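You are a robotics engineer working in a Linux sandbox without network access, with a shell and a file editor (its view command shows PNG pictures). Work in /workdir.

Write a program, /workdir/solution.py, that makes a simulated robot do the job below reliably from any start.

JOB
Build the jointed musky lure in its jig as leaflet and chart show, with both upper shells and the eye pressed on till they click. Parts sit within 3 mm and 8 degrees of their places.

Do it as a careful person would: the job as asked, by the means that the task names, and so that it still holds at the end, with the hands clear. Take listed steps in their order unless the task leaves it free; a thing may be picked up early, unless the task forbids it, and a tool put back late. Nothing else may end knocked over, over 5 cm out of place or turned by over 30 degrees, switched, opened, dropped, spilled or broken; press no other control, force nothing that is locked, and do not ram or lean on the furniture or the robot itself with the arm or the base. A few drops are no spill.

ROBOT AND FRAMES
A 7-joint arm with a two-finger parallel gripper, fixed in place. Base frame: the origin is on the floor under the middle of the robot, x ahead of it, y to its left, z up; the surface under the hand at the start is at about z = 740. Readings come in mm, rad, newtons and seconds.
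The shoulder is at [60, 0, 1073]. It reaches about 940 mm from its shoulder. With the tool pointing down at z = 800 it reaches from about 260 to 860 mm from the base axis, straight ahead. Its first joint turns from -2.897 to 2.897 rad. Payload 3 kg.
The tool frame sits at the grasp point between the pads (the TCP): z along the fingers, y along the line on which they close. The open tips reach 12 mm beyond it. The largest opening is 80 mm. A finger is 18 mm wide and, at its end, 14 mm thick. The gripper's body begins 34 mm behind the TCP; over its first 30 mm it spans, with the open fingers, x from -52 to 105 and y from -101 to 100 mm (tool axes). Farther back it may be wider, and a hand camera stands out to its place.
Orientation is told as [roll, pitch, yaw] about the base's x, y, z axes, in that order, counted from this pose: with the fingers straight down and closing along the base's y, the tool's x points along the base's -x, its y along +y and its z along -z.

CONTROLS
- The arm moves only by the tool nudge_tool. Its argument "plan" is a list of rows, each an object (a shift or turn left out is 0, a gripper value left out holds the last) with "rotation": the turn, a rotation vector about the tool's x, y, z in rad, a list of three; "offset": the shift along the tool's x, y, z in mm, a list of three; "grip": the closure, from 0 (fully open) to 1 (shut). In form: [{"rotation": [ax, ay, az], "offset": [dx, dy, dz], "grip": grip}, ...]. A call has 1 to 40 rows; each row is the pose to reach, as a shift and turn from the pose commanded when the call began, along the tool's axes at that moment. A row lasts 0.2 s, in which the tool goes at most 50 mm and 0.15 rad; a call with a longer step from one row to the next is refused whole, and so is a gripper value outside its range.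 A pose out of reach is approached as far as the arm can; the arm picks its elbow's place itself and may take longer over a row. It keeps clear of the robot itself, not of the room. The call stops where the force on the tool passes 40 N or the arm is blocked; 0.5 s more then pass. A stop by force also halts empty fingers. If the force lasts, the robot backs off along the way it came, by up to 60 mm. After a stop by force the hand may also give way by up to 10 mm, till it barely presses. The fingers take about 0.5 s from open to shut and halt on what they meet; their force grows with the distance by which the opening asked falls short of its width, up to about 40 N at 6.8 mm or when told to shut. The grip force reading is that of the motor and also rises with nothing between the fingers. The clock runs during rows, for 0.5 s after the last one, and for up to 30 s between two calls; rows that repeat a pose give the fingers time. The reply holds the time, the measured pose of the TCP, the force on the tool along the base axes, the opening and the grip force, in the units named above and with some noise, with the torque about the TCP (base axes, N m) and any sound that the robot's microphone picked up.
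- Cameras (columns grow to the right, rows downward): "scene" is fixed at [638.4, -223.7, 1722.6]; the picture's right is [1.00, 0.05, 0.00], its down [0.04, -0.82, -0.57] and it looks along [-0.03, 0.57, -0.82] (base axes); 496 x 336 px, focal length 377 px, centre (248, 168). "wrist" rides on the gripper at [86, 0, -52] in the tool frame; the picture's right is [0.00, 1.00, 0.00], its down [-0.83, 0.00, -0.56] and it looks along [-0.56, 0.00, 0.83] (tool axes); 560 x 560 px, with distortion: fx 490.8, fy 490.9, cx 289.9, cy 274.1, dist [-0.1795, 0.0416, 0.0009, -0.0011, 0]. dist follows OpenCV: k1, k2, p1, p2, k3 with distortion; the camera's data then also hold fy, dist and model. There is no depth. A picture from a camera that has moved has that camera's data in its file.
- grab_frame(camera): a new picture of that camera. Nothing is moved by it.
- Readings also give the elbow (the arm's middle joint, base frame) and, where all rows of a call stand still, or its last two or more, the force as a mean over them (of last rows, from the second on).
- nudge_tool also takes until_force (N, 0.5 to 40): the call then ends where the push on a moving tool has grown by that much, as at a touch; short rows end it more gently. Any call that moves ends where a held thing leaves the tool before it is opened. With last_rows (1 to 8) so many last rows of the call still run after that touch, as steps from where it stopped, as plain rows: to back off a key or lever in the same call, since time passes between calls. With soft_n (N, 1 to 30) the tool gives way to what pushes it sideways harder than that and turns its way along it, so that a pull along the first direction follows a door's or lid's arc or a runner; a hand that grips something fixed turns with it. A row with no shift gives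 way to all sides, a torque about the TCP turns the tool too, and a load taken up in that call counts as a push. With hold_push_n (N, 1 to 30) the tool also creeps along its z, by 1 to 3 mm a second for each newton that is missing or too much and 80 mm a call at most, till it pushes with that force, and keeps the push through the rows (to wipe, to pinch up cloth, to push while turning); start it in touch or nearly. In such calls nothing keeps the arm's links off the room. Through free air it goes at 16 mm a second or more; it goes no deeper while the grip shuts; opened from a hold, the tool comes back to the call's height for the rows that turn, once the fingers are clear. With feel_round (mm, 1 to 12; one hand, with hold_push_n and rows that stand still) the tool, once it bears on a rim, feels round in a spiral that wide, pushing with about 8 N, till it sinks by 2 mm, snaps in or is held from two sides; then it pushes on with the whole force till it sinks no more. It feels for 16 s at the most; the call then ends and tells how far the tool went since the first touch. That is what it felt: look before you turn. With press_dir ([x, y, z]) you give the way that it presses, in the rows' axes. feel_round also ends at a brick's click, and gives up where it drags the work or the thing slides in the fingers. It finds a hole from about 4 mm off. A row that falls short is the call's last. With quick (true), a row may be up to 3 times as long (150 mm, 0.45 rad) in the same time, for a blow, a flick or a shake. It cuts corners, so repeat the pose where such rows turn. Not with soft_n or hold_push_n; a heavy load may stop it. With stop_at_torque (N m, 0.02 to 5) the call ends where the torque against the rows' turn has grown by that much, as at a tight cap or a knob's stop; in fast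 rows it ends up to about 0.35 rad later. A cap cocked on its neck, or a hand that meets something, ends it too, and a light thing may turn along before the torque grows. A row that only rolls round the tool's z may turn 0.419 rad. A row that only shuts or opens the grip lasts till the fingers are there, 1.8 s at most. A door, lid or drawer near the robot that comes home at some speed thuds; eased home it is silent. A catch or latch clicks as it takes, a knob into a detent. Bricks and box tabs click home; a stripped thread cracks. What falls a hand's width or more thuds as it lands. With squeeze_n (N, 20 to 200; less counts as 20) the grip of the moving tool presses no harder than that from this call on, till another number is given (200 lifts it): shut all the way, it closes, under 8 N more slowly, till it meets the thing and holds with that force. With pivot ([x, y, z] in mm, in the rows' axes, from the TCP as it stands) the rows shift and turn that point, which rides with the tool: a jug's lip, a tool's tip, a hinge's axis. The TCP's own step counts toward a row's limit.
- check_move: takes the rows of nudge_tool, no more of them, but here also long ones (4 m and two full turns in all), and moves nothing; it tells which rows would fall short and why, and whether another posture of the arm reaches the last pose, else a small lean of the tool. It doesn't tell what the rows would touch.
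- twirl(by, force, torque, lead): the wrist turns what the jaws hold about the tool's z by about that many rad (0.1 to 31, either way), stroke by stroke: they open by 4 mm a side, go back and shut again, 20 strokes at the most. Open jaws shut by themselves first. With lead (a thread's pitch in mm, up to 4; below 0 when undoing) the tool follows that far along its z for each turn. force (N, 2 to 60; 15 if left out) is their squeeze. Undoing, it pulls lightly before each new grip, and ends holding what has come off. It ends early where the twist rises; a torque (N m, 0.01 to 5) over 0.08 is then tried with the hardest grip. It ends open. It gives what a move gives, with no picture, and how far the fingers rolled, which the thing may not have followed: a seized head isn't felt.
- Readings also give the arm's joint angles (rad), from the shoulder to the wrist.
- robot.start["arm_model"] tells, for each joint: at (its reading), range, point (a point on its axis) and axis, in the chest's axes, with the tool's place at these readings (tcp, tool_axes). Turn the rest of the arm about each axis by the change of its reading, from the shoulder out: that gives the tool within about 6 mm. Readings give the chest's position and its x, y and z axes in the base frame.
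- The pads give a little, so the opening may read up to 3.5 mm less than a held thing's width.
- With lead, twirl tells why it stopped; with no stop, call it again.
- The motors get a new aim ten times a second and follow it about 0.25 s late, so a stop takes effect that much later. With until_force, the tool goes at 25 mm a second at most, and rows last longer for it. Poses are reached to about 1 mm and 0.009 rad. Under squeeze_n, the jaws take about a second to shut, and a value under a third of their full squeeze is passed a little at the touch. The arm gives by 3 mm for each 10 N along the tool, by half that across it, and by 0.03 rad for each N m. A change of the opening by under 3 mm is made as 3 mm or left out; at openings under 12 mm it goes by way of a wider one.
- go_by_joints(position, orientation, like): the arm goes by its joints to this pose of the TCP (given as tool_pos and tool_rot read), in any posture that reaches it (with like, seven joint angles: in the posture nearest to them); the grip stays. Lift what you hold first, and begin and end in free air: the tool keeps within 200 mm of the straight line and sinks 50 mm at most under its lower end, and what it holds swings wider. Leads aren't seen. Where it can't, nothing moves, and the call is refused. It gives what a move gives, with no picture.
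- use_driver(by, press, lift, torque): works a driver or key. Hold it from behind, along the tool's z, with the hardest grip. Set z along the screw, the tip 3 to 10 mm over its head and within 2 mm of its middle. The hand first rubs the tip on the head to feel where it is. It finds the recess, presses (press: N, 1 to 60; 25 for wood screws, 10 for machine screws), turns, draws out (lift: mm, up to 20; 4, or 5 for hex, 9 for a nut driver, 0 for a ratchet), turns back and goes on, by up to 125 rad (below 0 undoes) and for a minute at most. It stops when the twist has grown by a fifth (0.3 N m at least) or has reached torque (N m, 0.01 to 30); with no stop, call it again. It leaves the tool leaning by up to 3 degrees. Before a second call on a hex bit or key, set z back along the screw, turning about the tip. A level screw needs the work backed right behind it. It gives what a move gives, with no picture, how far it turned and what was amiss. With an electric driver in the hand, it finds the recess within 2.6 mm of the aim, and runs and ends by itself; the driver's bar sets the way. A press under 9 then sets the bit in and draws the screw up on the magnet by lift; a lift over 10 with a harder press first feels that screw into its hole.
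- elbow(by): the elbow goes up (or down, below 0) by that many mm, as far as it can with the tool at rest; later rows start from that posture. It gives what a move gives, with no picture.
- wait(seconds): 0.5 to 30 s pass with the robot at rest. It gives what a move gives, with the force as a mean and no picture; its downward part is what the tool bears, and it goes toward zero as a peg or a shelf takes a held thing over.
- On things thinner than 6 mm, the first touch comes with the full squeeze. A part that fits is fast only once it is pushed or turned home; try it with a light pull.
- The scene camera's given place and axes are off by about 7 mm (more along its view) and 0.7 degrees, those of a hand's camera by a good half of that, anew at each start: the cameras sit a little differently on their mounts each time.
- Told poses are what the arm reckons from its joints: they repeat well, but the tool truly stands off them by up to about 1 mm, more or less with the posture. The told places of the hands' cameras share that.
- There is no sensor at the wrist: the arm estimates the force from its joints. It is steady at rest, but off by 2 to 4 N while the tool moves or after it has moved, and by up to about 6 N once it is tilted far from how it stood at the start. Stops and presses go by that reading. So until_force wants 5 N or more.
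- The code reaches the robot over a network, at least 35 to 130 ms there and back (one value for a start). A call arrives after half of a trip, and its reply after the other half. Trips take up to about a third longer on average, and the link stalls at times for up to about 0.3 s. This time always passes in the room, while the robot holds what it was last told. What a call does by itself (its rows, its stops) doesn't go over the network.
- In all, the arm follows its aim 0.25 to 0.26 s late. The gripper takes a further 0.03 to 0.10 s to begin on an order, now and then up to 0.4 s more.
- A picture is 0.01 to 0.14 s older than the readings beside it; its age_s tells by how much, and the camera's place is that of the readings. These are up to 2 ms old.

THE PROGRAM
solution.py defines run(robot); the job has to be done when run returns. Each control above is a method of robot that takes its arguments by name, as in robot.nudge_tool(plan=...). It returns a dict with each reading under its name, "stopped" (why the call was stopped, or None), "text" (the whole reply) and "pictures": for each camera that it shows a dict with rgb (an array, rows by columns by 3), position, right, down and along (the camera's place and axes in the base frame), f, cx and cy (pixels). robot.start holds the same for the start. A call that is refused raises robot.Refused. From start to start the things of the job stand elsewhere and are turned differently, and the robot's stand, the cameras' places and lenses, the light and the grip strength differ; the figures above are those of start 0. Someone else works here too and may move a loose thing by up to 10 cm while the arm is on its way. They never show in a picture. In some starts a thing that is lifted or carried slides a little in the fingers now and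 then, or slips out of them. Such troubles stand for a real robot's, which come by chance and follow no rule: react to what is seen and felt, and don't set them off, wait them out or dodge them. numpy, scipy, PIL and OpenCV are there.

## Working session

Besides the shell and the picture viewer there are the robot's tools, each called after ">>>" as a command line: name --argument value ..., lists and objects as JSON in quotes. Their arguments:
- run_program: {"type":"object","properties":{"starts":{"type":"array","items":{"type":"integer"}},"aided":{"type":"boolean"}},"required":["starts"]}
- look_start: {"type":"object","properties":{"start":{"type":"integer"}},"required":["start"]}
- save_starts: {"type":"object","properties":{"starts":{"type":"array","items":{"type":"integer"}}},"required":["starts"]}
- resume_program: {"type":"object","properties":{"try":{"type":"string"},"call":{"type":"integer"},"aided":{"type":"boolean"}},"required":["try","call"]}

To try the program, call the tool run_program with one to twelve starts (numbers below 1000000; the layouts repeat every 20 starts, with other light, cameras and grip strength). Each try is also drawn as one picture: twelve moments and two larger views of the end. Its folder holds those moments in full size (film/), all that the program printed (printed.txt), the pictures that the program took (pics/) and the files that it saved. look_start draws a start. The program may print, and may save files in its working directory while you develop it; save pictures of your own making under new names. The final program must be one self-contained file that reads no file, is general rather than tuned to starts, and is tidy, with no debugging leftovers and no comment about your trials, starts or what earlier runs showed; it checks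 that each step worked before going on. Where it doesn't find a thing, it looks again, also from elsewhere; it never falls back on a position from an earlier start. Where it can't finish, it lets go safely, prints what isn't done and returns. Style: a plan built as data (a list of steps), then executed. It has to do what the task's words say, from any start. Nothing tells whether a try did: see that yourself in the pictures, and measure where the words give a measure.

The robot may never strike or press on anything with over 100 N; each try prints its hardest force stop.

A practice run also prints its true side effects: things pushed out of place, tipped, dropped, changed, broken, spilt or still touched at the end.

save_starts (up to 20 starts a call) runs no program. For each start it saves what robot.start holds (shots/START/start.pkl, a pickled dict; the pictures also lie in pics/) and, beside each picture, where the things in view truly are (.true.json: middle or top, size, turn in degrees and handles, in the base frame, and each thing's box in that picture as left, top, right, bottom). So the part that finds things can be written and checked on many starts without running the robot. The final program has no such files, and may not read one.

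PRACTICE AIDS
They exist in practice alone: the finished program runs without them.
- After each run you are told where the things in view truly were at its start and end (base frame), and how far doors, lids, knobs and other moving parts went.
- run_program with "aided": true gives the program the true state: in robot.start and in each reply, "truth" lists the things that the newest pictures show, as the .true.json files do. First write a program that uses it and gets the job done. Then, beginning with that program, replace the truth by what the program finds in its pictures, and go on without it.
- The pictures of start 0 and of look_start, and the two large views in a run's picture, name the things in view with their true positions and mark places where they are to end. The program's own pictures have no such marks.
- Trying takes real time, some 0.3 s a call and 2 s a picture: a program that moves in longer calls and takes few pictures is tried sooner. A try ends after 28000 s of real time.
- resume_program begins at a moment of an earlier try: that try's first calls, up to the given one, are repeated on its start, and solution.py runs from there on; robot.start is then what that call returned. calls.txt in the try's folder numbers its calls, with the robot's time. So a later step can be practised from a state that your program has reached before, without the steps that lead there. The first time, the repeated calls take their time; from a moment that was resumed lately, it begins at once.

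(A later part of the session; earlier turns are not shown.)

View /workdir/dev/s0.png

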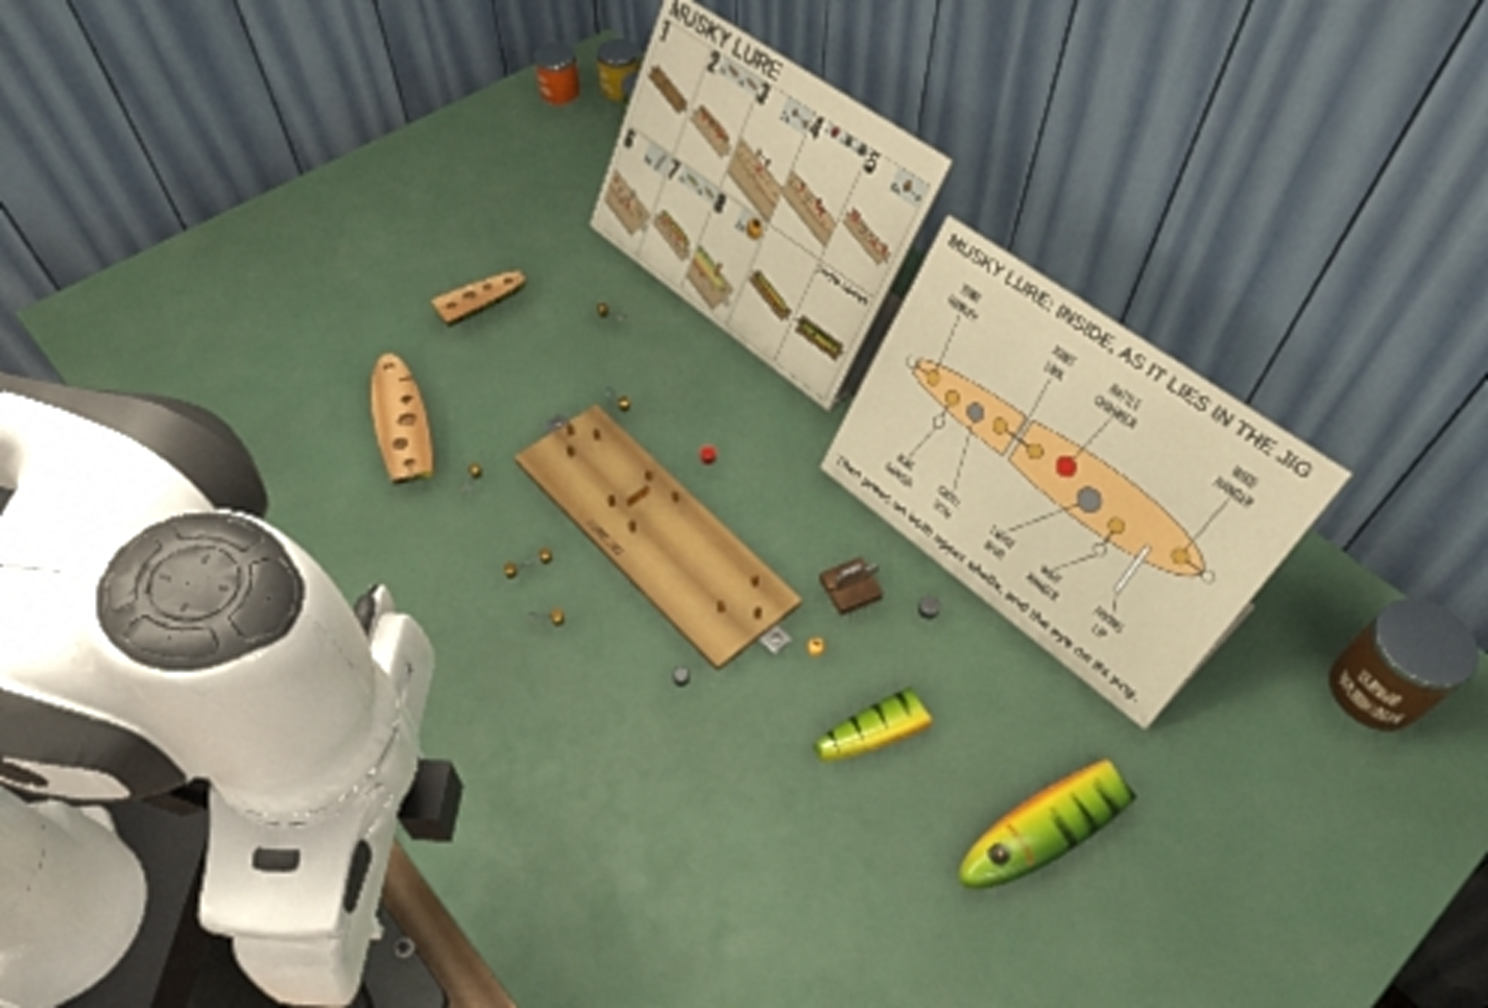

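View /workdir/dev/m0.png

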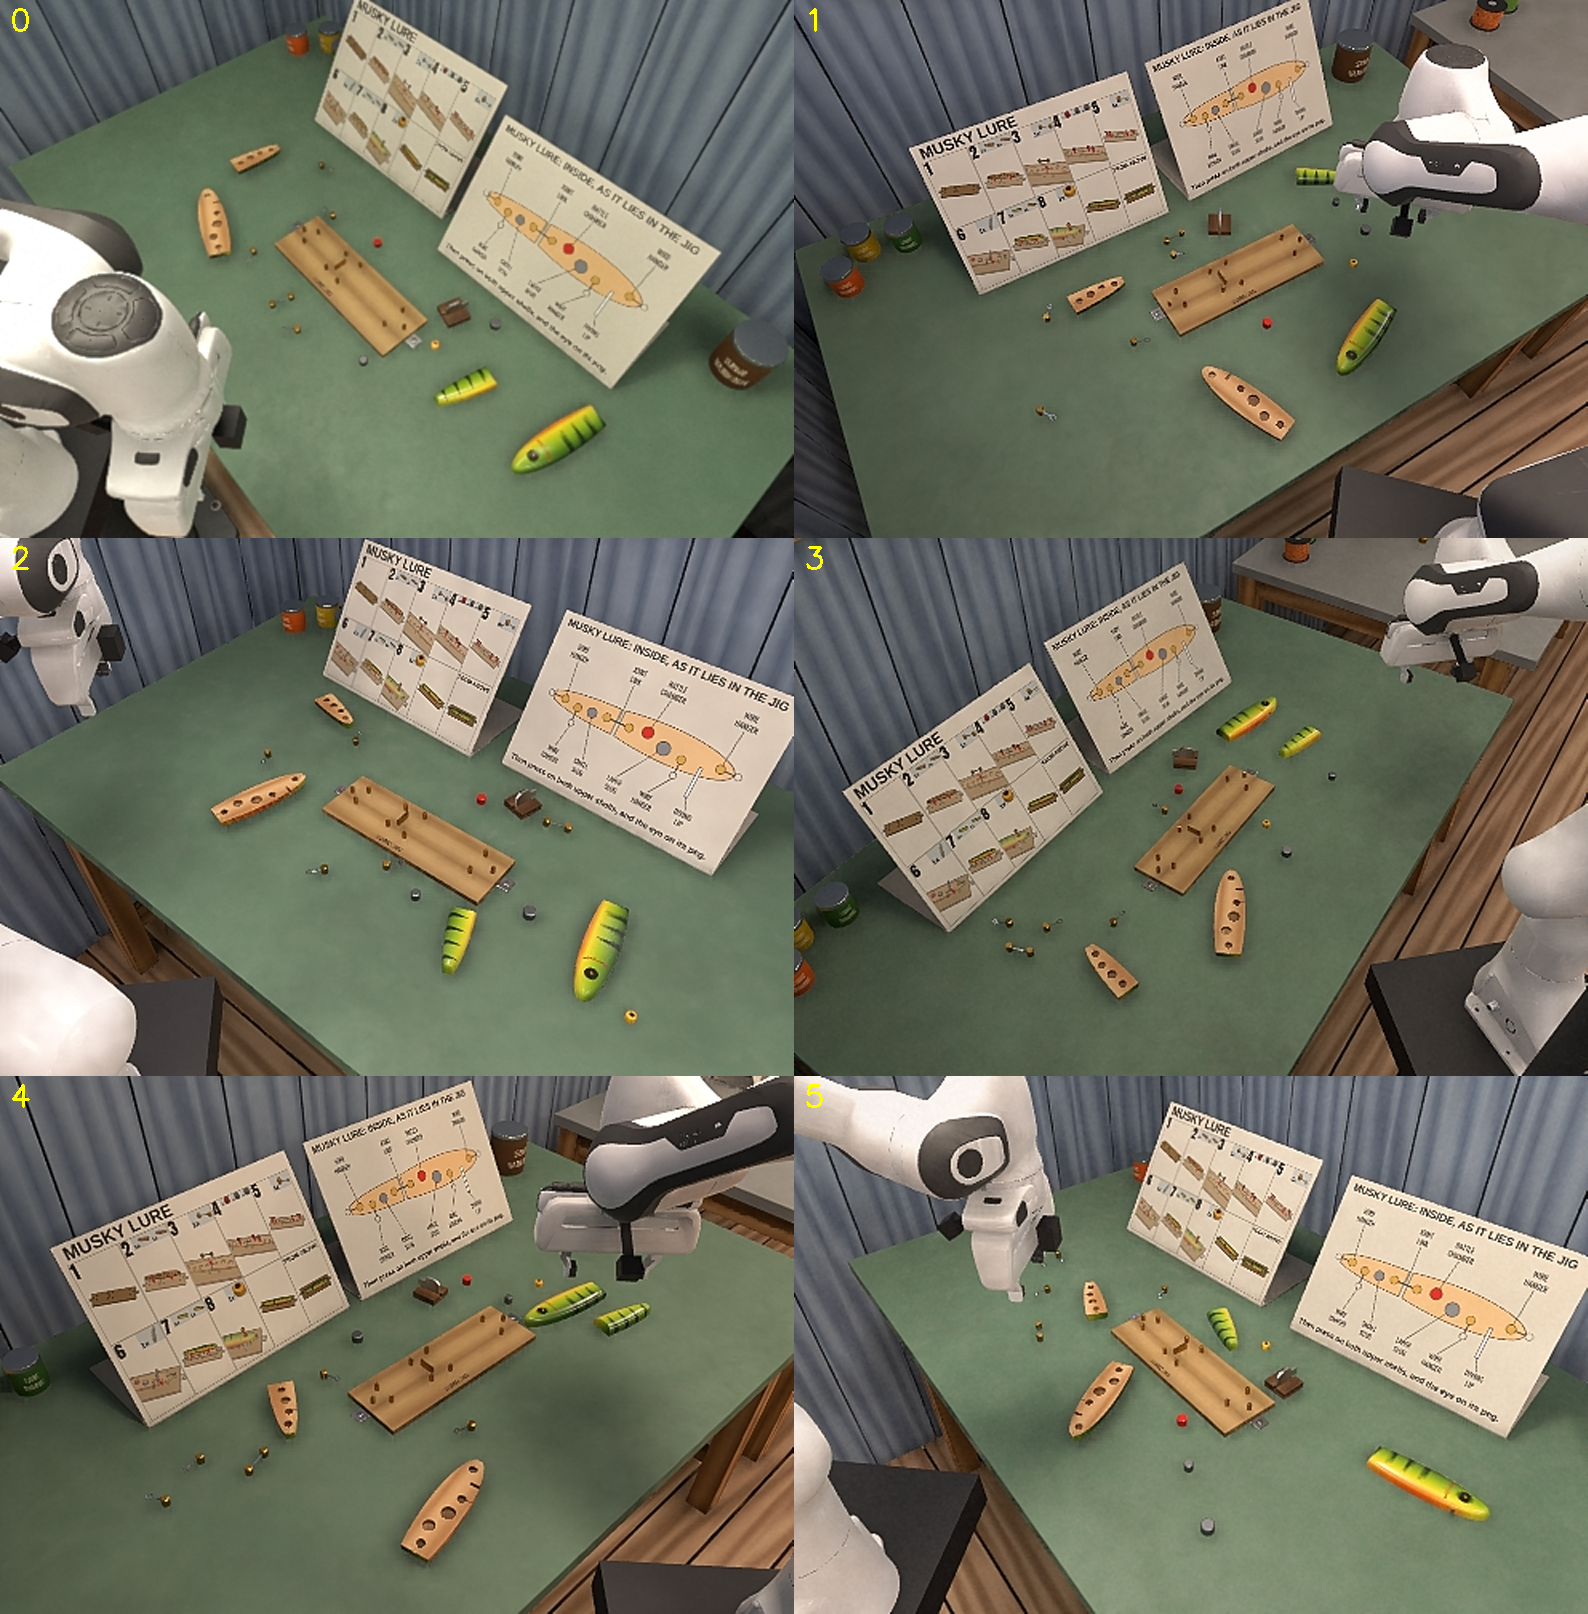

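View /workdir/dev/m6.png

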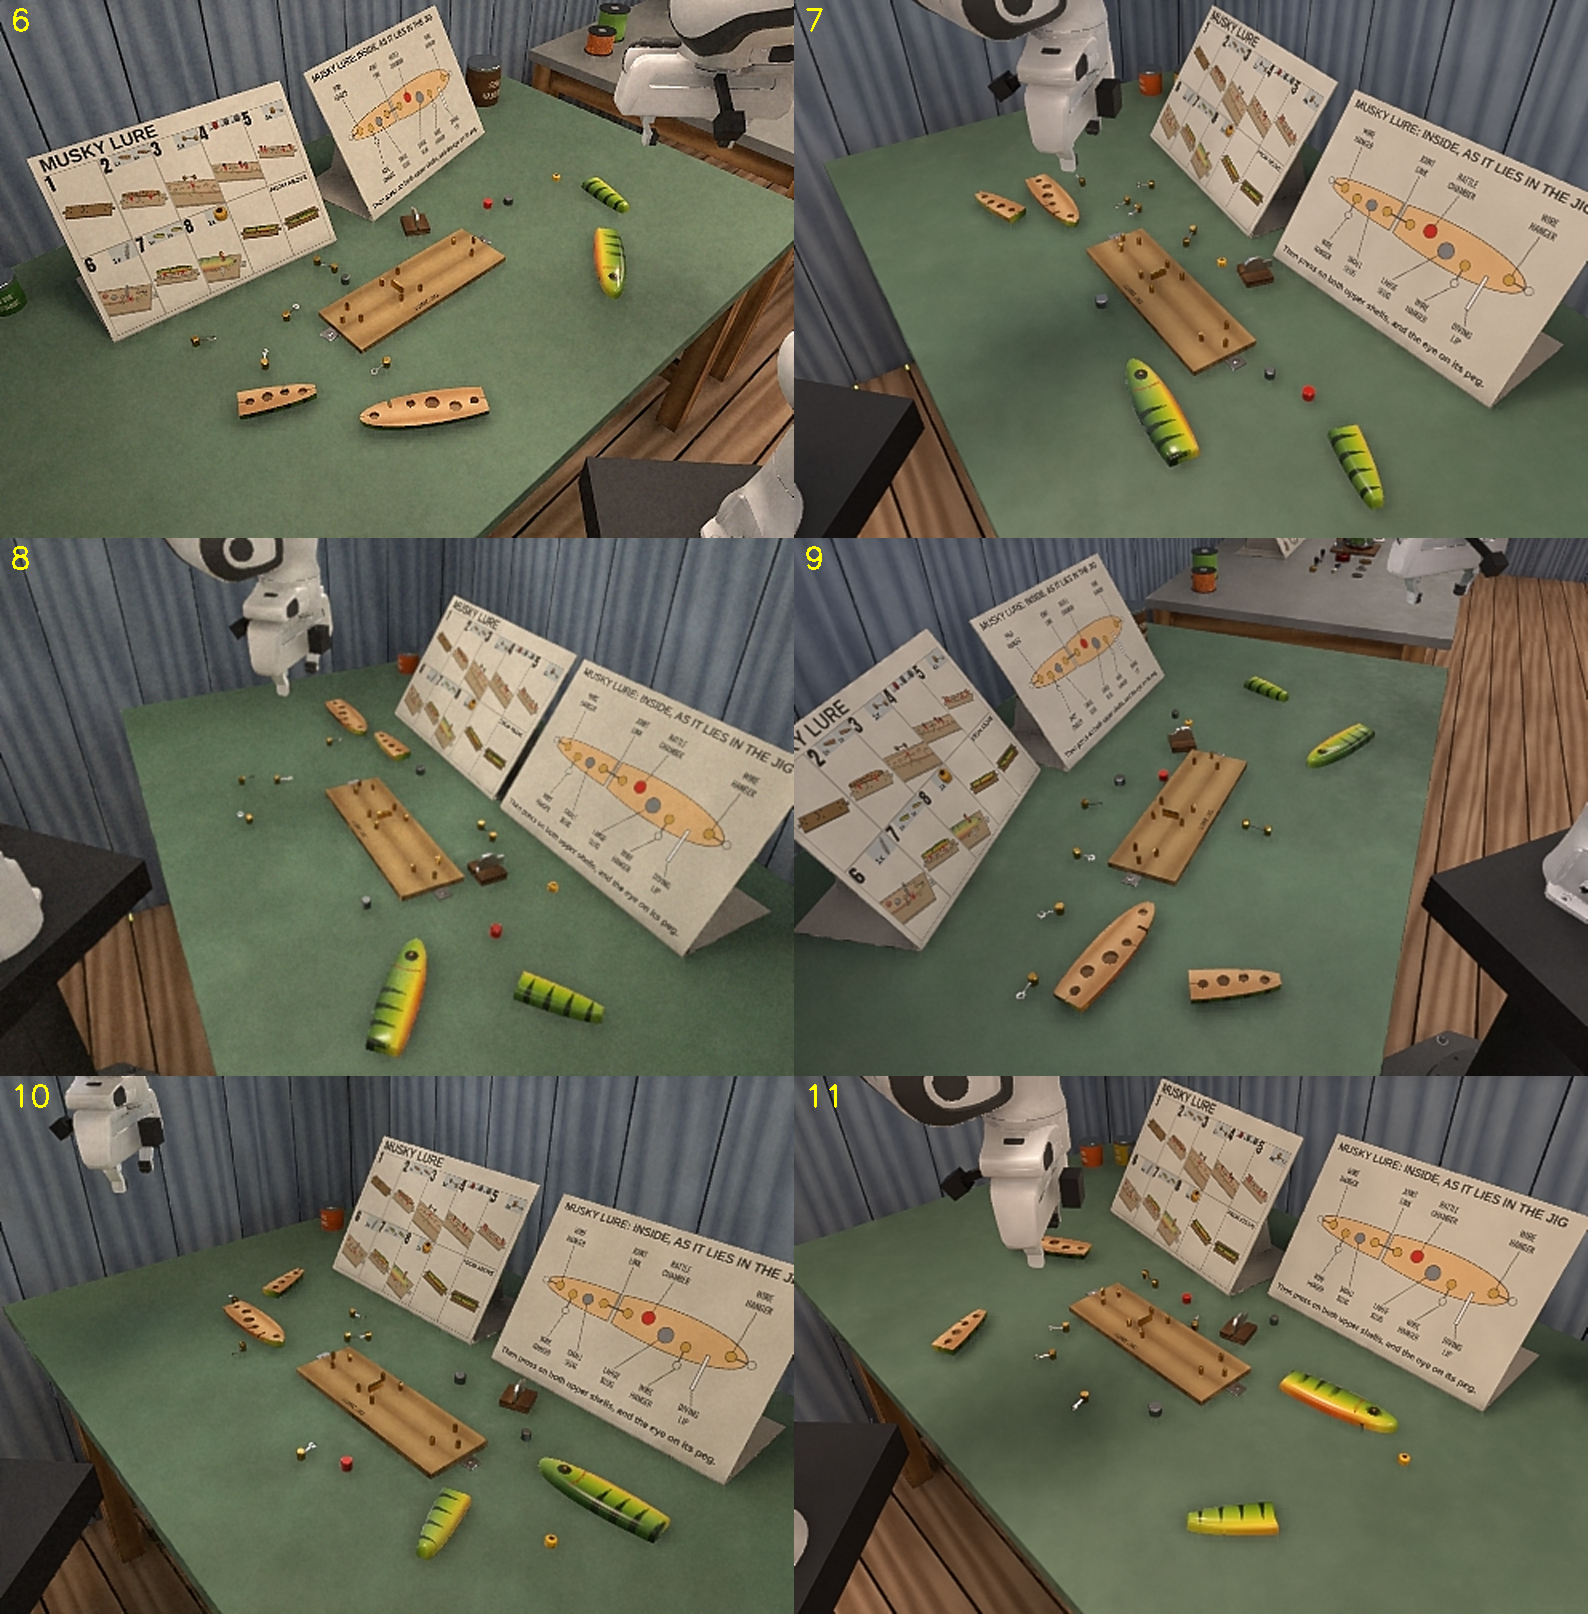

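View /workdir/dev/m12.png

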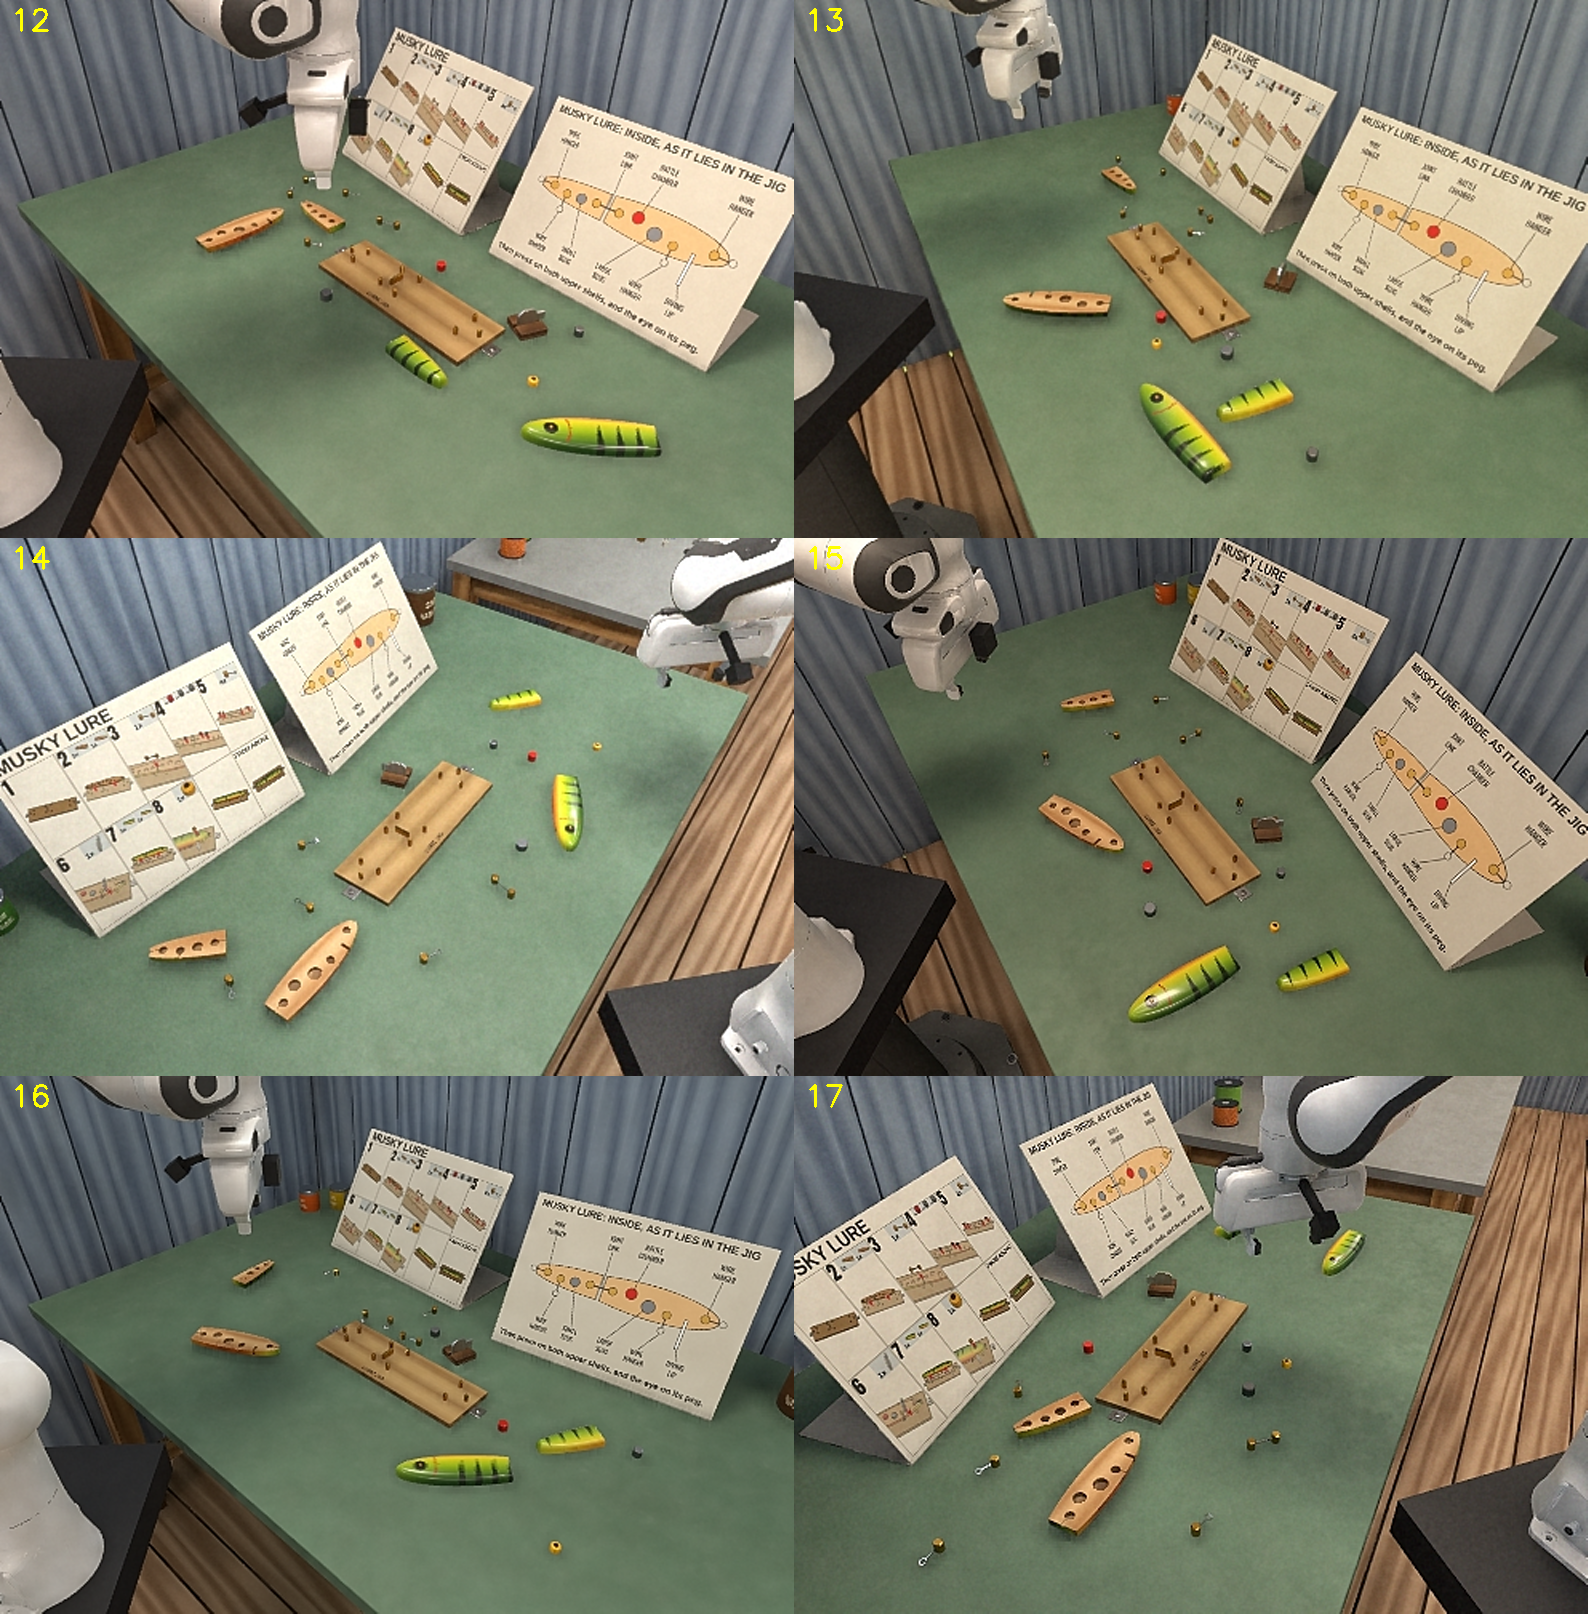

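```bash
cd /workdir; cat > dev/geo.py <<'E'
import numpy as np, cv2, json, pickle
from scipy.spatial.transform import Rotation as Rot
def back(p, uv, z):
    uv=np.array(uv,float).reshape(-1,1,2)
    K=np.array([[p['f'],0,p['cx']],[0,p.get('fy',p['f']),p['cy']],[0,0,1]])
    n=cv2.undistortPointsIter(uv,K,np.array(p.get('dist',[0]*5),float),None,None,(3,40,1e-9)).reshape(-1,2)
    d=n[:,:1]*np.array(p['right'])+n[:,1:]*np.array(p['down'])+np.array(p['along'])
    o=np.array(p['position'])
    return o+d*((z-o[2])/d[:,2:3])
E
python3 -c "
import sys; sys.path.insert(0,'dev')
from geo import *
p=pickle.load(open('shots/0/start.pkl','rb'))['pictures']['scene']
print(back(p,np.array([[590,225],[830,408],[822,468],[1147,727]])/3,740))
print(back(p,np.array([[516,459],[597,405],[802,602],[720,666]])/3,750))
"
cat > dev/base0.py <<'E'
import numpy as np, cv2, json, pickle
from scipy.spatial.transform import Rotation as Rot
R0 = np.diag([-1.0, 1.0, -1.0])
def rpy2R(rpy): return Rot.from_euler('xyz', rpy).as_matrix() @ R0
def R2rpy(R): return Rot.from_matrix(R @ R0.T).as_euler('xyz')
def Rz(a): return Rot.from_euler('z', a).as_matrix()
def down(yaw, tilt=0.0):
    return Rz(yaw) @ Rot.from_euler('y', tilt).as_matrix() @ R0
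CAM=np.array([86.,0,-52]); ALONG=np.array([-0.5611,0,0.8277])
class Arm:
    def __init__(s, robot):
        s.r=robot; s.last=robot.start; s.sync(); s.grip=0.0; s.n=0
    def sync(s):
        s.p=np.array(s.last['tool_pos'],float); s.R=rpy2R(s.last['tool_rot'])
    def rows(s, way, step=40., turn=0.13):
        out=[]; p0,Ra=s.p,s.R
        for p1,Rb in way:
            p1=np.array(p1,float)
            rv=Rot.from_matrix(Ra.T@Rb).as_rotvec()
            n=max(1,int(np.ceil(max(np.linalg.norm(p1-p0)/step,np.linalg.norm(rv)/turn))))
            for i in range(1,n+1):
                out.append((p0+(p1-p0)*i/n, Ra@Rot.from_rotvec(rv*i/n).as_matrix()))
            p0,Ra=p1,Rb
        return out
    def go(s, way, grip=None, step=40., turn=0.13, **kw):
        rows=s.rows(way,step,turn)
        if grip is not None: s.grip=grip
        for k in range(0,len(rows),40):
            ch=rows[k:k+40]
            plan=[dict(offset=(s.R.T@(p-s.p)).tolist(),rotation=Rot.from_matrix(s.R.T@R).as_rotvec().tolist(),grip=s.grip) for p,R in ch]
            s.last=s.r.nudge_tool(plan=plan,**kw)
            s.p,s.R=ch[-1]
            if s.last['stopped']:
                print('STOP',s.last['stopped']); s.sync(); break
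        return s.last
    def report(s,tag=''):
        L=s.last
        print(tag,'t',L['clock'],'cmd',s.p.round(1),'err',(np.array(L['tool_pos'])-s.p).round(1),'rerr',Rot.from_matrix(rpy2R(L['tool_rot'])@s.R.T).as_rotvec().round(3),'F',L['ft_force'],'w',L['gripper_width'],L['grip_force'],'q',L['joint angles'],list(L.get('pictures',{})))
    def snap(s,name,cam='wrist'):
        L=s.r.grab_frame(camera=cam)
        p=dict(L['pictures'][cam]); p['tool_pos']=L.get('tool_pos'); p['tool_rot']=L.get('tool_rot'); p['truth']=L.get('truth')
        pickle.dump(p,open(f'{name}.pkl','wb'))
        return p
    def view(s,target,yaw,tilt,dist):
        R=down(yaw,tilt)
        return np.array(target,float)-R@(CAM+ALONG*dist),R
E
cat dev/base0.py > solution.py; cat >> solution.py <<'E'
def run(robot):
    a=Arm(robot)
    y=np.radians(45)
    a.go([([400,330,1050],down(y))]); a.report(); print(a.last['text']); print(a.last.keys()); print(a.last.get('truth'))
    L=robot.grab_frame(camera='wrist'); print(L['text'],L.keys())
    a.snap('over')
    lc=np.array([545,745,850.]); u=np.array([0.72,-0.69,0])
    for i,(du,dz,d) in enumerate([(0,0,380),(-100,40,200),(0,40,200),(100,40,200),(100,-40,200),(0,-40,200),(-100,-40,200)]):
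        n=np.array([.69,.72,0])
        a.go([a.view(lc+u*du+np.array([0,0,dz])+n*dz*0.35,y,-0.55,d)]); a.report(f'leaf{i}'); a.snap(f'leaf{i}')
    a.go([a.view([840,460,850],y,-0.55,380)]); a.report('chart'); a.snap('chart')
    a.go([a.view([510,420,750],y,0.59,350)]); a.report('jig'); a.snap('jig')
E
```

```text
[[384.52439438 884.68066944 740.        ]
 [693.15011598 597.13580621 740.        ]
 [685.16167642 512.48032259 740.        ]
 [990.67866573 227.3512155  740.        ]]
[[355.34404439 500.17489221 750.        ]
 [433.01416707 579.79009283 750.        ]
 [666.91252927 338.83322628 750.        ]
 [590.46258531 264.73805974 750.        ]]
```

```bash
cd /workdir; sed -i 's/lc=np.array(\[545,745,850.\])/lc=np.array([565,768,855.])/; s/\[840,460,850\]/[865,400,855]/; s/(0,0,380),(-100,40,200),(0,40,200),(100,40,200),(100,-40,200),(0,-40,200),(-100,-40,200)/(0,0,420),(-130,50,200),(0,50,200),(130,50,200),(130,-40,210),(0,-40,210),(-130,-40,210)/' solution.py; tail -14 solution.py
```

```text
        R=down(yaw,tilt)
        return np.array(target,float)-R@(CAM+ALONG*dist),R
def run(robot):
    a=Arm(robot)
    y=np.radians(45)
    a.go([([400,330,1050],down(y))]); a.report(); print(a.last['text']); print(a.last.keys()); print(a.last.get('truth'))
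    L=robot.grab_frame(camera='wrist'); print(L['text'],L.keys())
    a.snap('over')
    lc=np.array([565,768,855.]); u=np.array([0.72,-0.69,0])
    for i,(du,dz,d) in enumerate([(0,0,420),(-130,50,200),(0,50,200),(130,50,200),(130,-40,210),(0,-40,210),(-130,-40,210)]):
        n=np.array([.69,.72,0])
        a.go([a.view(lc+u*du+np.array([0,0,dz])+n*dz*0.35,y,-0.55,d)]); a.report(f'leaf{i}'); a.snap(f'leaf{i}')
    a.go([a.view([865,400,855],y,-0.55,380)]); a.report('chart'); a.snap('chart')
    a.go([a.view([510,420,750],y,0.59,350)]); a.report('jig'); a.snap('jig')
```

>>> run_program --starts '[0]' --aided true

```text
start 0: the program ran to its end; ended at 21 s after 21 calls; force stops 0; side effects: none; picture: runs/002_start0/film.png
truly, at the start (base frame, mm): lower head shell middle [226.0, 548.0, 749.0], turned 112.0 degrees; lower tail shell middle [282.0, 738.0, 749.0], turned -143.0 degrees; wire hanger middle [426.0, 308.0, 748.0], turned -179.0 degrees; joint link middle [399.0, 369.0, 748.0], turned 31.0 degrees; large ballast slug middle [804.0, 342.0, 748.0], turned -142.0 degrees; small ballast slug middle [565.0, 251.0, 748.0], turned 121.0 degrees; rattle chamber middle [571.0, 518.0, 748.0], turned -151.0 degrees; diving lip middle [731.0, 365.0, 763.0], turned -62.0 degrees; upper head shell middle [897.0, 124.0, 751.0], turned -146.0 degrees; upper tail shell middle [744.0, 210.0, 749.0], turned 29.0 degrees; glass eye middle [693.0, 294.0, 745.0], turned 48.0 degrees
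truly, at the end (base frame, mm): lower head shell middle [226.0, 548.0, 749.0], turned 112.0 degrees; wire hanger middle [426.0, 308.0, 748.0], turned -179.0 degrees; wire hanger middle [462.0, 592.0, 748.0], turned 138.0 degrees; wire hanger middle [321.0, 469.0, 748.0], turned -102.0 degrees; joint link middle [399.0, 369.0, 748.0], turned 31.0 degrees; large ballast slug middle [804.0, 342.0, 748.0], turned -142.0 degrees; small ballast slug middle [565.0, 251.0, 748.0], turned 121.0 degrees; rattle chamber middle [571.0, 518.0, 748.0], turned -151.0 degrees; diving lip middle [731.0, 365.0, 763.0], turned -62.0 degrees; upper head shell middle [897.0, 124.0, 751.0], turned -146.0 degrees; upper tail shell middle [744.0, 210.0, 749.0], turned 29.0 degrees; glass eye middle [693.0, 294.0, 745.0], turned 48.0 degrees; slotted block middle [727.0, 363.0, 747.0], turned -62.0 degrees; leaflet middle [612.0, 807.0, 873.0], turned -43.0 degrees; lure chart middle [913.0, 440.0, 873.0], turned -43.0 degrees
 0, 'foot_top_z': [740.0, 756.0]}, {'name': 'rattle chamber', 'centre': [571.0, 518.0, 748.0], 'size': [17.0, 17.0, 16.0], 'yaw': -151.0, 'tilt': 0, 'foot_top_z': [740.0, 756.0]}, {'name': 'diving lip', 'centre': [731.0, 365.0, 763.0], 'size': [4.0, 48.0, 36.0], 'yaw': -62.0, 'tilt': 0, 'foot_top_z': [745.0, 781.0]}, {'name': 'upper head shell', 'centre': [897.0, 124.0, 751.0], 'size': [180.0, 54.0, 22.0], 'yaw': -146.0, 'tilt': 0, 'foot_top_z': [740.0, 762.0]}, {'name': 'upper tail shell', 'centre': [744.0, 210.0, 749.0], 'size': [110.0, 41.0, 18.0], 'yaw': 29.0, 'tilt': 0, 'foot_top_z': [740.0, 758.0]}, {'name': 'glass eye', 'centre': [693.0, 294.0, 745.0], 'size': [15.0, 15.0, 11.0], 'yaw': 48.0, 'tilt': 0, 'foot_top_z': [740.0, 751.0]}, {'name': 'slotted block', 'centre':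 [727.0, 363.0, 747.0], 'size': [48.0, 48.0, 14.0], 'yaw': -62.0, 'tilt': 0, 'foot_top_z': [740.0, 754.0]}]
taken dict_keys(['stopped', 'text', 'taken', 'truth', 'pictures'])
leaf0 t 4.8 cmd [ 365.5  568.5 1028.8] err [-0.4  0.5 -0.2] rerr [0.    0.003 0.003] F [0.6, 0.7, -0.3] w 80.0 0.1 q [0.569, 0.192, 0.504, 2.138, -0.653, 0.367, 0.81] []
leaf1 t 7.1 cmd [425.7 812.5 988.1] err [-0.1 -0.5 -0.9] rerr [-0.004 -0.001  0.002] F [2.1, -1.8, -0.5] w 80.0 0.1 q [1.03, 1.171, 0.405, 0.639, -0.695, 0.908, 0.62] []
leaf2 t 8.7 cmd [519.3 722.8 988.1] err [ 0.2 -0.2  0.1] rerr [-0.002 -0.002  0.   ] F [1.3, -0.8, -0.3] w 80.0 0.0 q [0.749, 0.918, 0.426, 1.124, -0.682, 0.677, 0.578] []
leaf3 t 10.1 cmd [612.9 633.1 988.1] err [-0.4  0.5  0.5] rerr [-0.001 -0.001  0.003] F [1.2, 0.7, 0.7] w 80.0 0.0 q [0.504, 0.866, 0.504, 1.26, -0.66, 0.597, 0.414] []
leaf4 t 11.4 cmd [584.7 604.  902.2] err [-0.6 -0.2  0.5] rerr [-0.    -0.003  0.002] F [1.0, 0.2, 0.0] w 80.0 0.1 q [0.517, 0.843, 0.391, 1.496, -0.757, 0.365, 0.565] []
leaf5 t 12.9 cmd [491.1 693.7 902.2] err [-0.8 -0.1 -0.1] rerr [-0.004 -0.002  0.001] F [1.4, -1.0, -0.2] w 80.0 0.0 q [0.757, 0.881, 0.33, 1.386, -0.785, 0.454, 0.752] []
leaf6 t 14.5 cmd [397.5 783.4 902.2] err [ 0.4 -0.4  0.6] rerr [-0.004 -0.004 -0.002] F [3.5, -1.1, 0.9] w 80.0 0.2 q [0.969, 1.026, 0.339, 1.11, -0.806, 0.628, 0.857] []
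chart t 18.4 cmd [ 691.3  226.3 1012.3] err [0.4 0.3 0.5] rerr [-0.001 -0.001  0.003] F [2.2, 1.0, 0.2] w 80.0 0.1 q [-0.658, 0.482, 1.014, 2.059, -0.33, 0.347, -0.304] []
jig t 21.2 cmd [ 538.7  448.7 1008.9] err [-0.9  0.1  0.4] rerr [ 0.003 -0.003  0.002] F [0.8, 0.3, -0.3] w 80.0 0.0 q [0.51, 1.045, 0.658, 0.679, -0.483, 2.114, 0.136] []
```

```bash
cd /workdir; ls -R runs/002_start0 | head -80; head -c 1500 runs/002_start0/printed.txt; cat runs/002_start0/calls.txt | cut -c1-200; ls runs
```

```text
runs/002_start0:
calls.txt
chart.pkl
film
film.png
jig.pkl
leaf0.pkl
leaf1.pkl
leaf2.pkl
leaf3.pkl
leaf4.pkl
leaf5.pkl
leaf6.pkl
over.pkl
pics
printed.txt
solution.py

runs/002_start0/film:
00_0s.png
01_0s.png
02_7s.png
03_7s.png
04_7s.png
05_13s.png
06_13s.png
07_18s.png
08_18s.png
09_18s.png
10_21s.png
11_21s.png

runs/002_start0/pics:
000_scene.json
000_scene.png
000_wrist.json
000_wrist.png
002_wrist.json
002_wrist.png
003_wrist.json
003_wrist.png
005_wrist.json
005_wrist.png
008_wrist.json
008_wrist.png
010_wrist.json
010_wrist.png
012_wrist.json
012_wrist.png
014_wrist.json
014_wrist.png
017_wrist.json
017_wrist.png
019_wrist.json
019_wrist.png
022_wrist.json
022_wrist.png
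024_wrist.json
024_wrist.png
 t 2.5 cmd [ 400.  330. 1050.] err [-0.2  0.3 -0.5] rerr [-0.001  0.001 -0.003] F [2.2, -0.1, 0.1] w 80.0 0.1 q [0.38, -0.209, 0.379, 2.347, 0.093, 0.993, -0.082] []
clock: 2.5
tool_pos: [399.8, 330.3, 1049.5]
tool_rot: [0.0, 0.002, 0.782]
ft_force: [2.2, -0.1, 0.1]
moment: [-0.04, 0.29, -0.03]
gripper_width: 80.0
grip_force: 0.1
joint angles: [0.38, -0.209, 0.379, 2.347, 0.093, 0.993, -0.082]
elbow: [56.9, 32.0, 1398.2]
joints allow a turn about the tool's z of: [2.618, -3.665]
chest position: [-0.1, -0.1, 1073.1]
chest axes: [[1.0, 0.0001, 0.0], [-0.0001, 1.0, 0.0001], [0.0, -0.0001, 1.0]]
dict_keys(['stopped', 'text', 'clock', 'tool_pos', 'tool_rot', 'ft_force', 'moment', 'gripper_width', 'grip_force', 'joint angles', 'elbow', "joints allow a turn about the tool's z of", 'chest position', 'chest axes', 'truth', 'pictures'])
[{'name': 'lower head shell', 'centre': [226.0, 548.0, 749.0], 'size': [180.0, 54.0, 18.0], 'yaw': 112.0, 'tilt': 0, 'foot_top_z': [740.0, 758.0]}, {'name': 'lower tail shell', 'centre': [282.0, 738.0, 749.0], 'size': [110.0, 41.0, 18.0], 'yaw': -143.0, 'tilt': 0, 'foot_top_z': [740.0, 758.0]}, {'name': 'wire hanger', 'centre': [426.0, 308.0, 748.0], 'size': [37.0, 12.0, 16.0], 'yaw': -179.0, 'tilt': 0, 'foot_top_z': [740.0, 756.0]}, {'name': 'joint link', 'centre': [399.0, 369.0, 748.0], 'size': [50.0, 12.0, 16.0], 'yaw': 31.0, 'tilt': 0, 'foot_top_z': [740.0, 756.0]}, {'name': 'large ballast slug', 'centre': [804.0, 342.0, 748.0], 'size': [20.0, 20.0,1 2.5 s nudge_tool
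2 2.6 s grab_frame
3 2.6 s grab_frame
4 4.8 s nudge_tool
5 4.8 s grab_frame
6 7.1 s nudge_tool
7 7.2 s grab_frame
8 8.7 s nudge_tool
9 8.8 s grab_frame
10 10.1 s nudge_tool
11 10.2 s grab_frame
12 11.4 s nudge_tool
13 11.4 s grab_frame
14 12.9 s nudge_tool
15 13.0 s grab_frame
16 14.5 s nudge_tool
17 14.6 s grab_frame
18 18.4 s nudge_tool
19 18.4 s grab_frame
20 21.2 s nudge_tool
21 21.2 s grab_frame
002_start0
```

View /workdir/runs/002_start0/film.png

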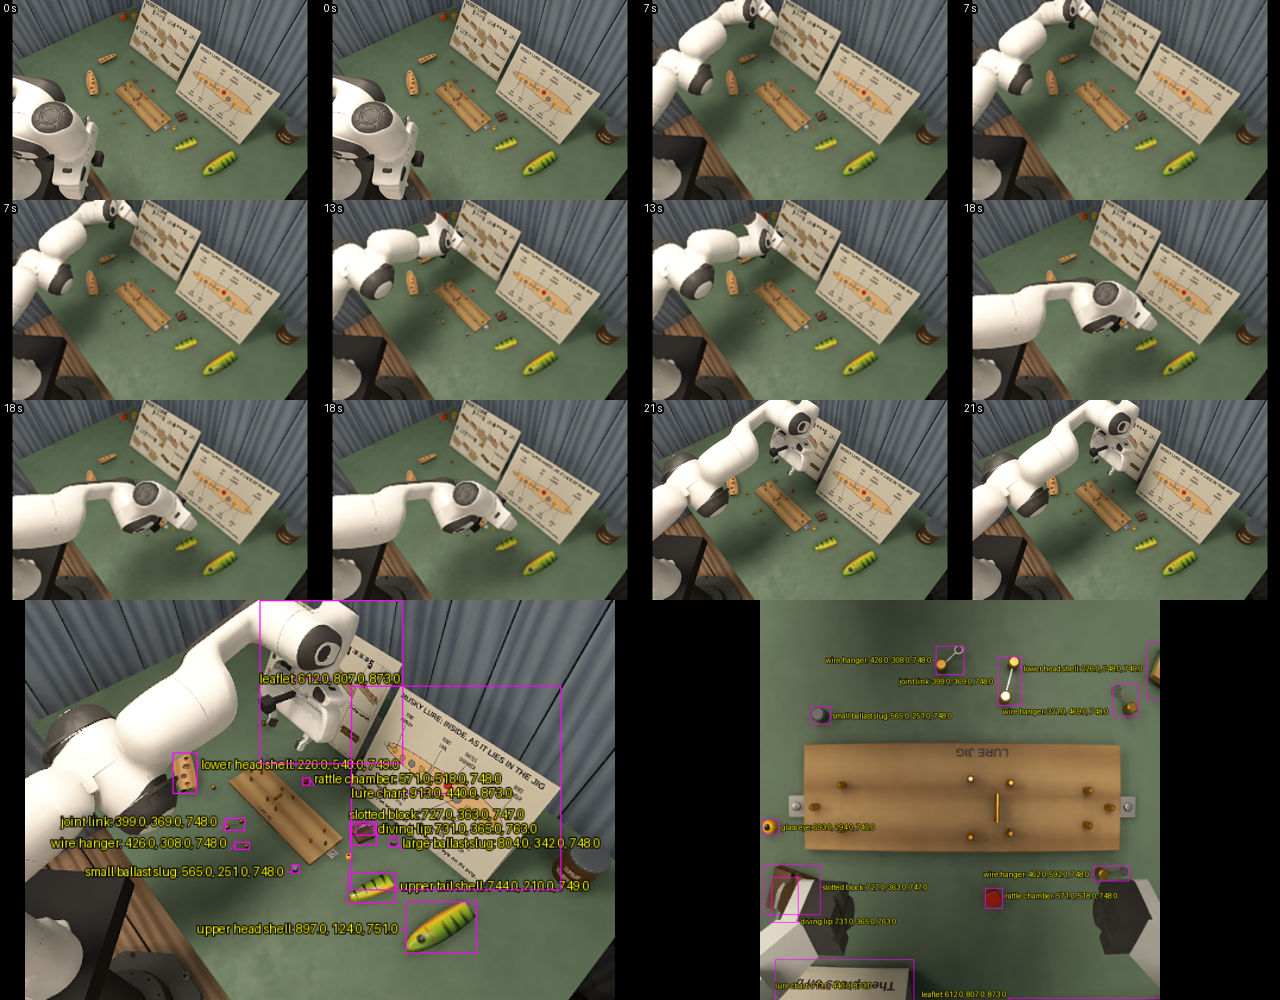

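```bash
cd /workdir; python3 -c "
import pickle,cv2,numpy as np
from PIL import Image
L=lambda n: cv2.resize(pickle.load(open(f'runs/002_start0/{n}.pkl','rb'))['rgb'][::-1,::-1].copy(),None,fx=1.5,fy=1.5,interpolation=cv2.INTER_CUBIC)
Image.fromarray(np.vstack([np.hstack([L('leaf0'),L('chart')]),np.hstack([L('over'),L('jig')])])).save('dev/a.png')
Image.fromarray(np.vstack([np.hstack([L('leaf1'),L('leaf2')]),np.hstack([L('leaf6'),L('leaf5')])])).save('dev/b.png')
Image.fromarray(np.vstack([np.hstack([L('leaf3'),L('leaf4')])])).save('dev/c.png')
"
```

```text
(no output)
```

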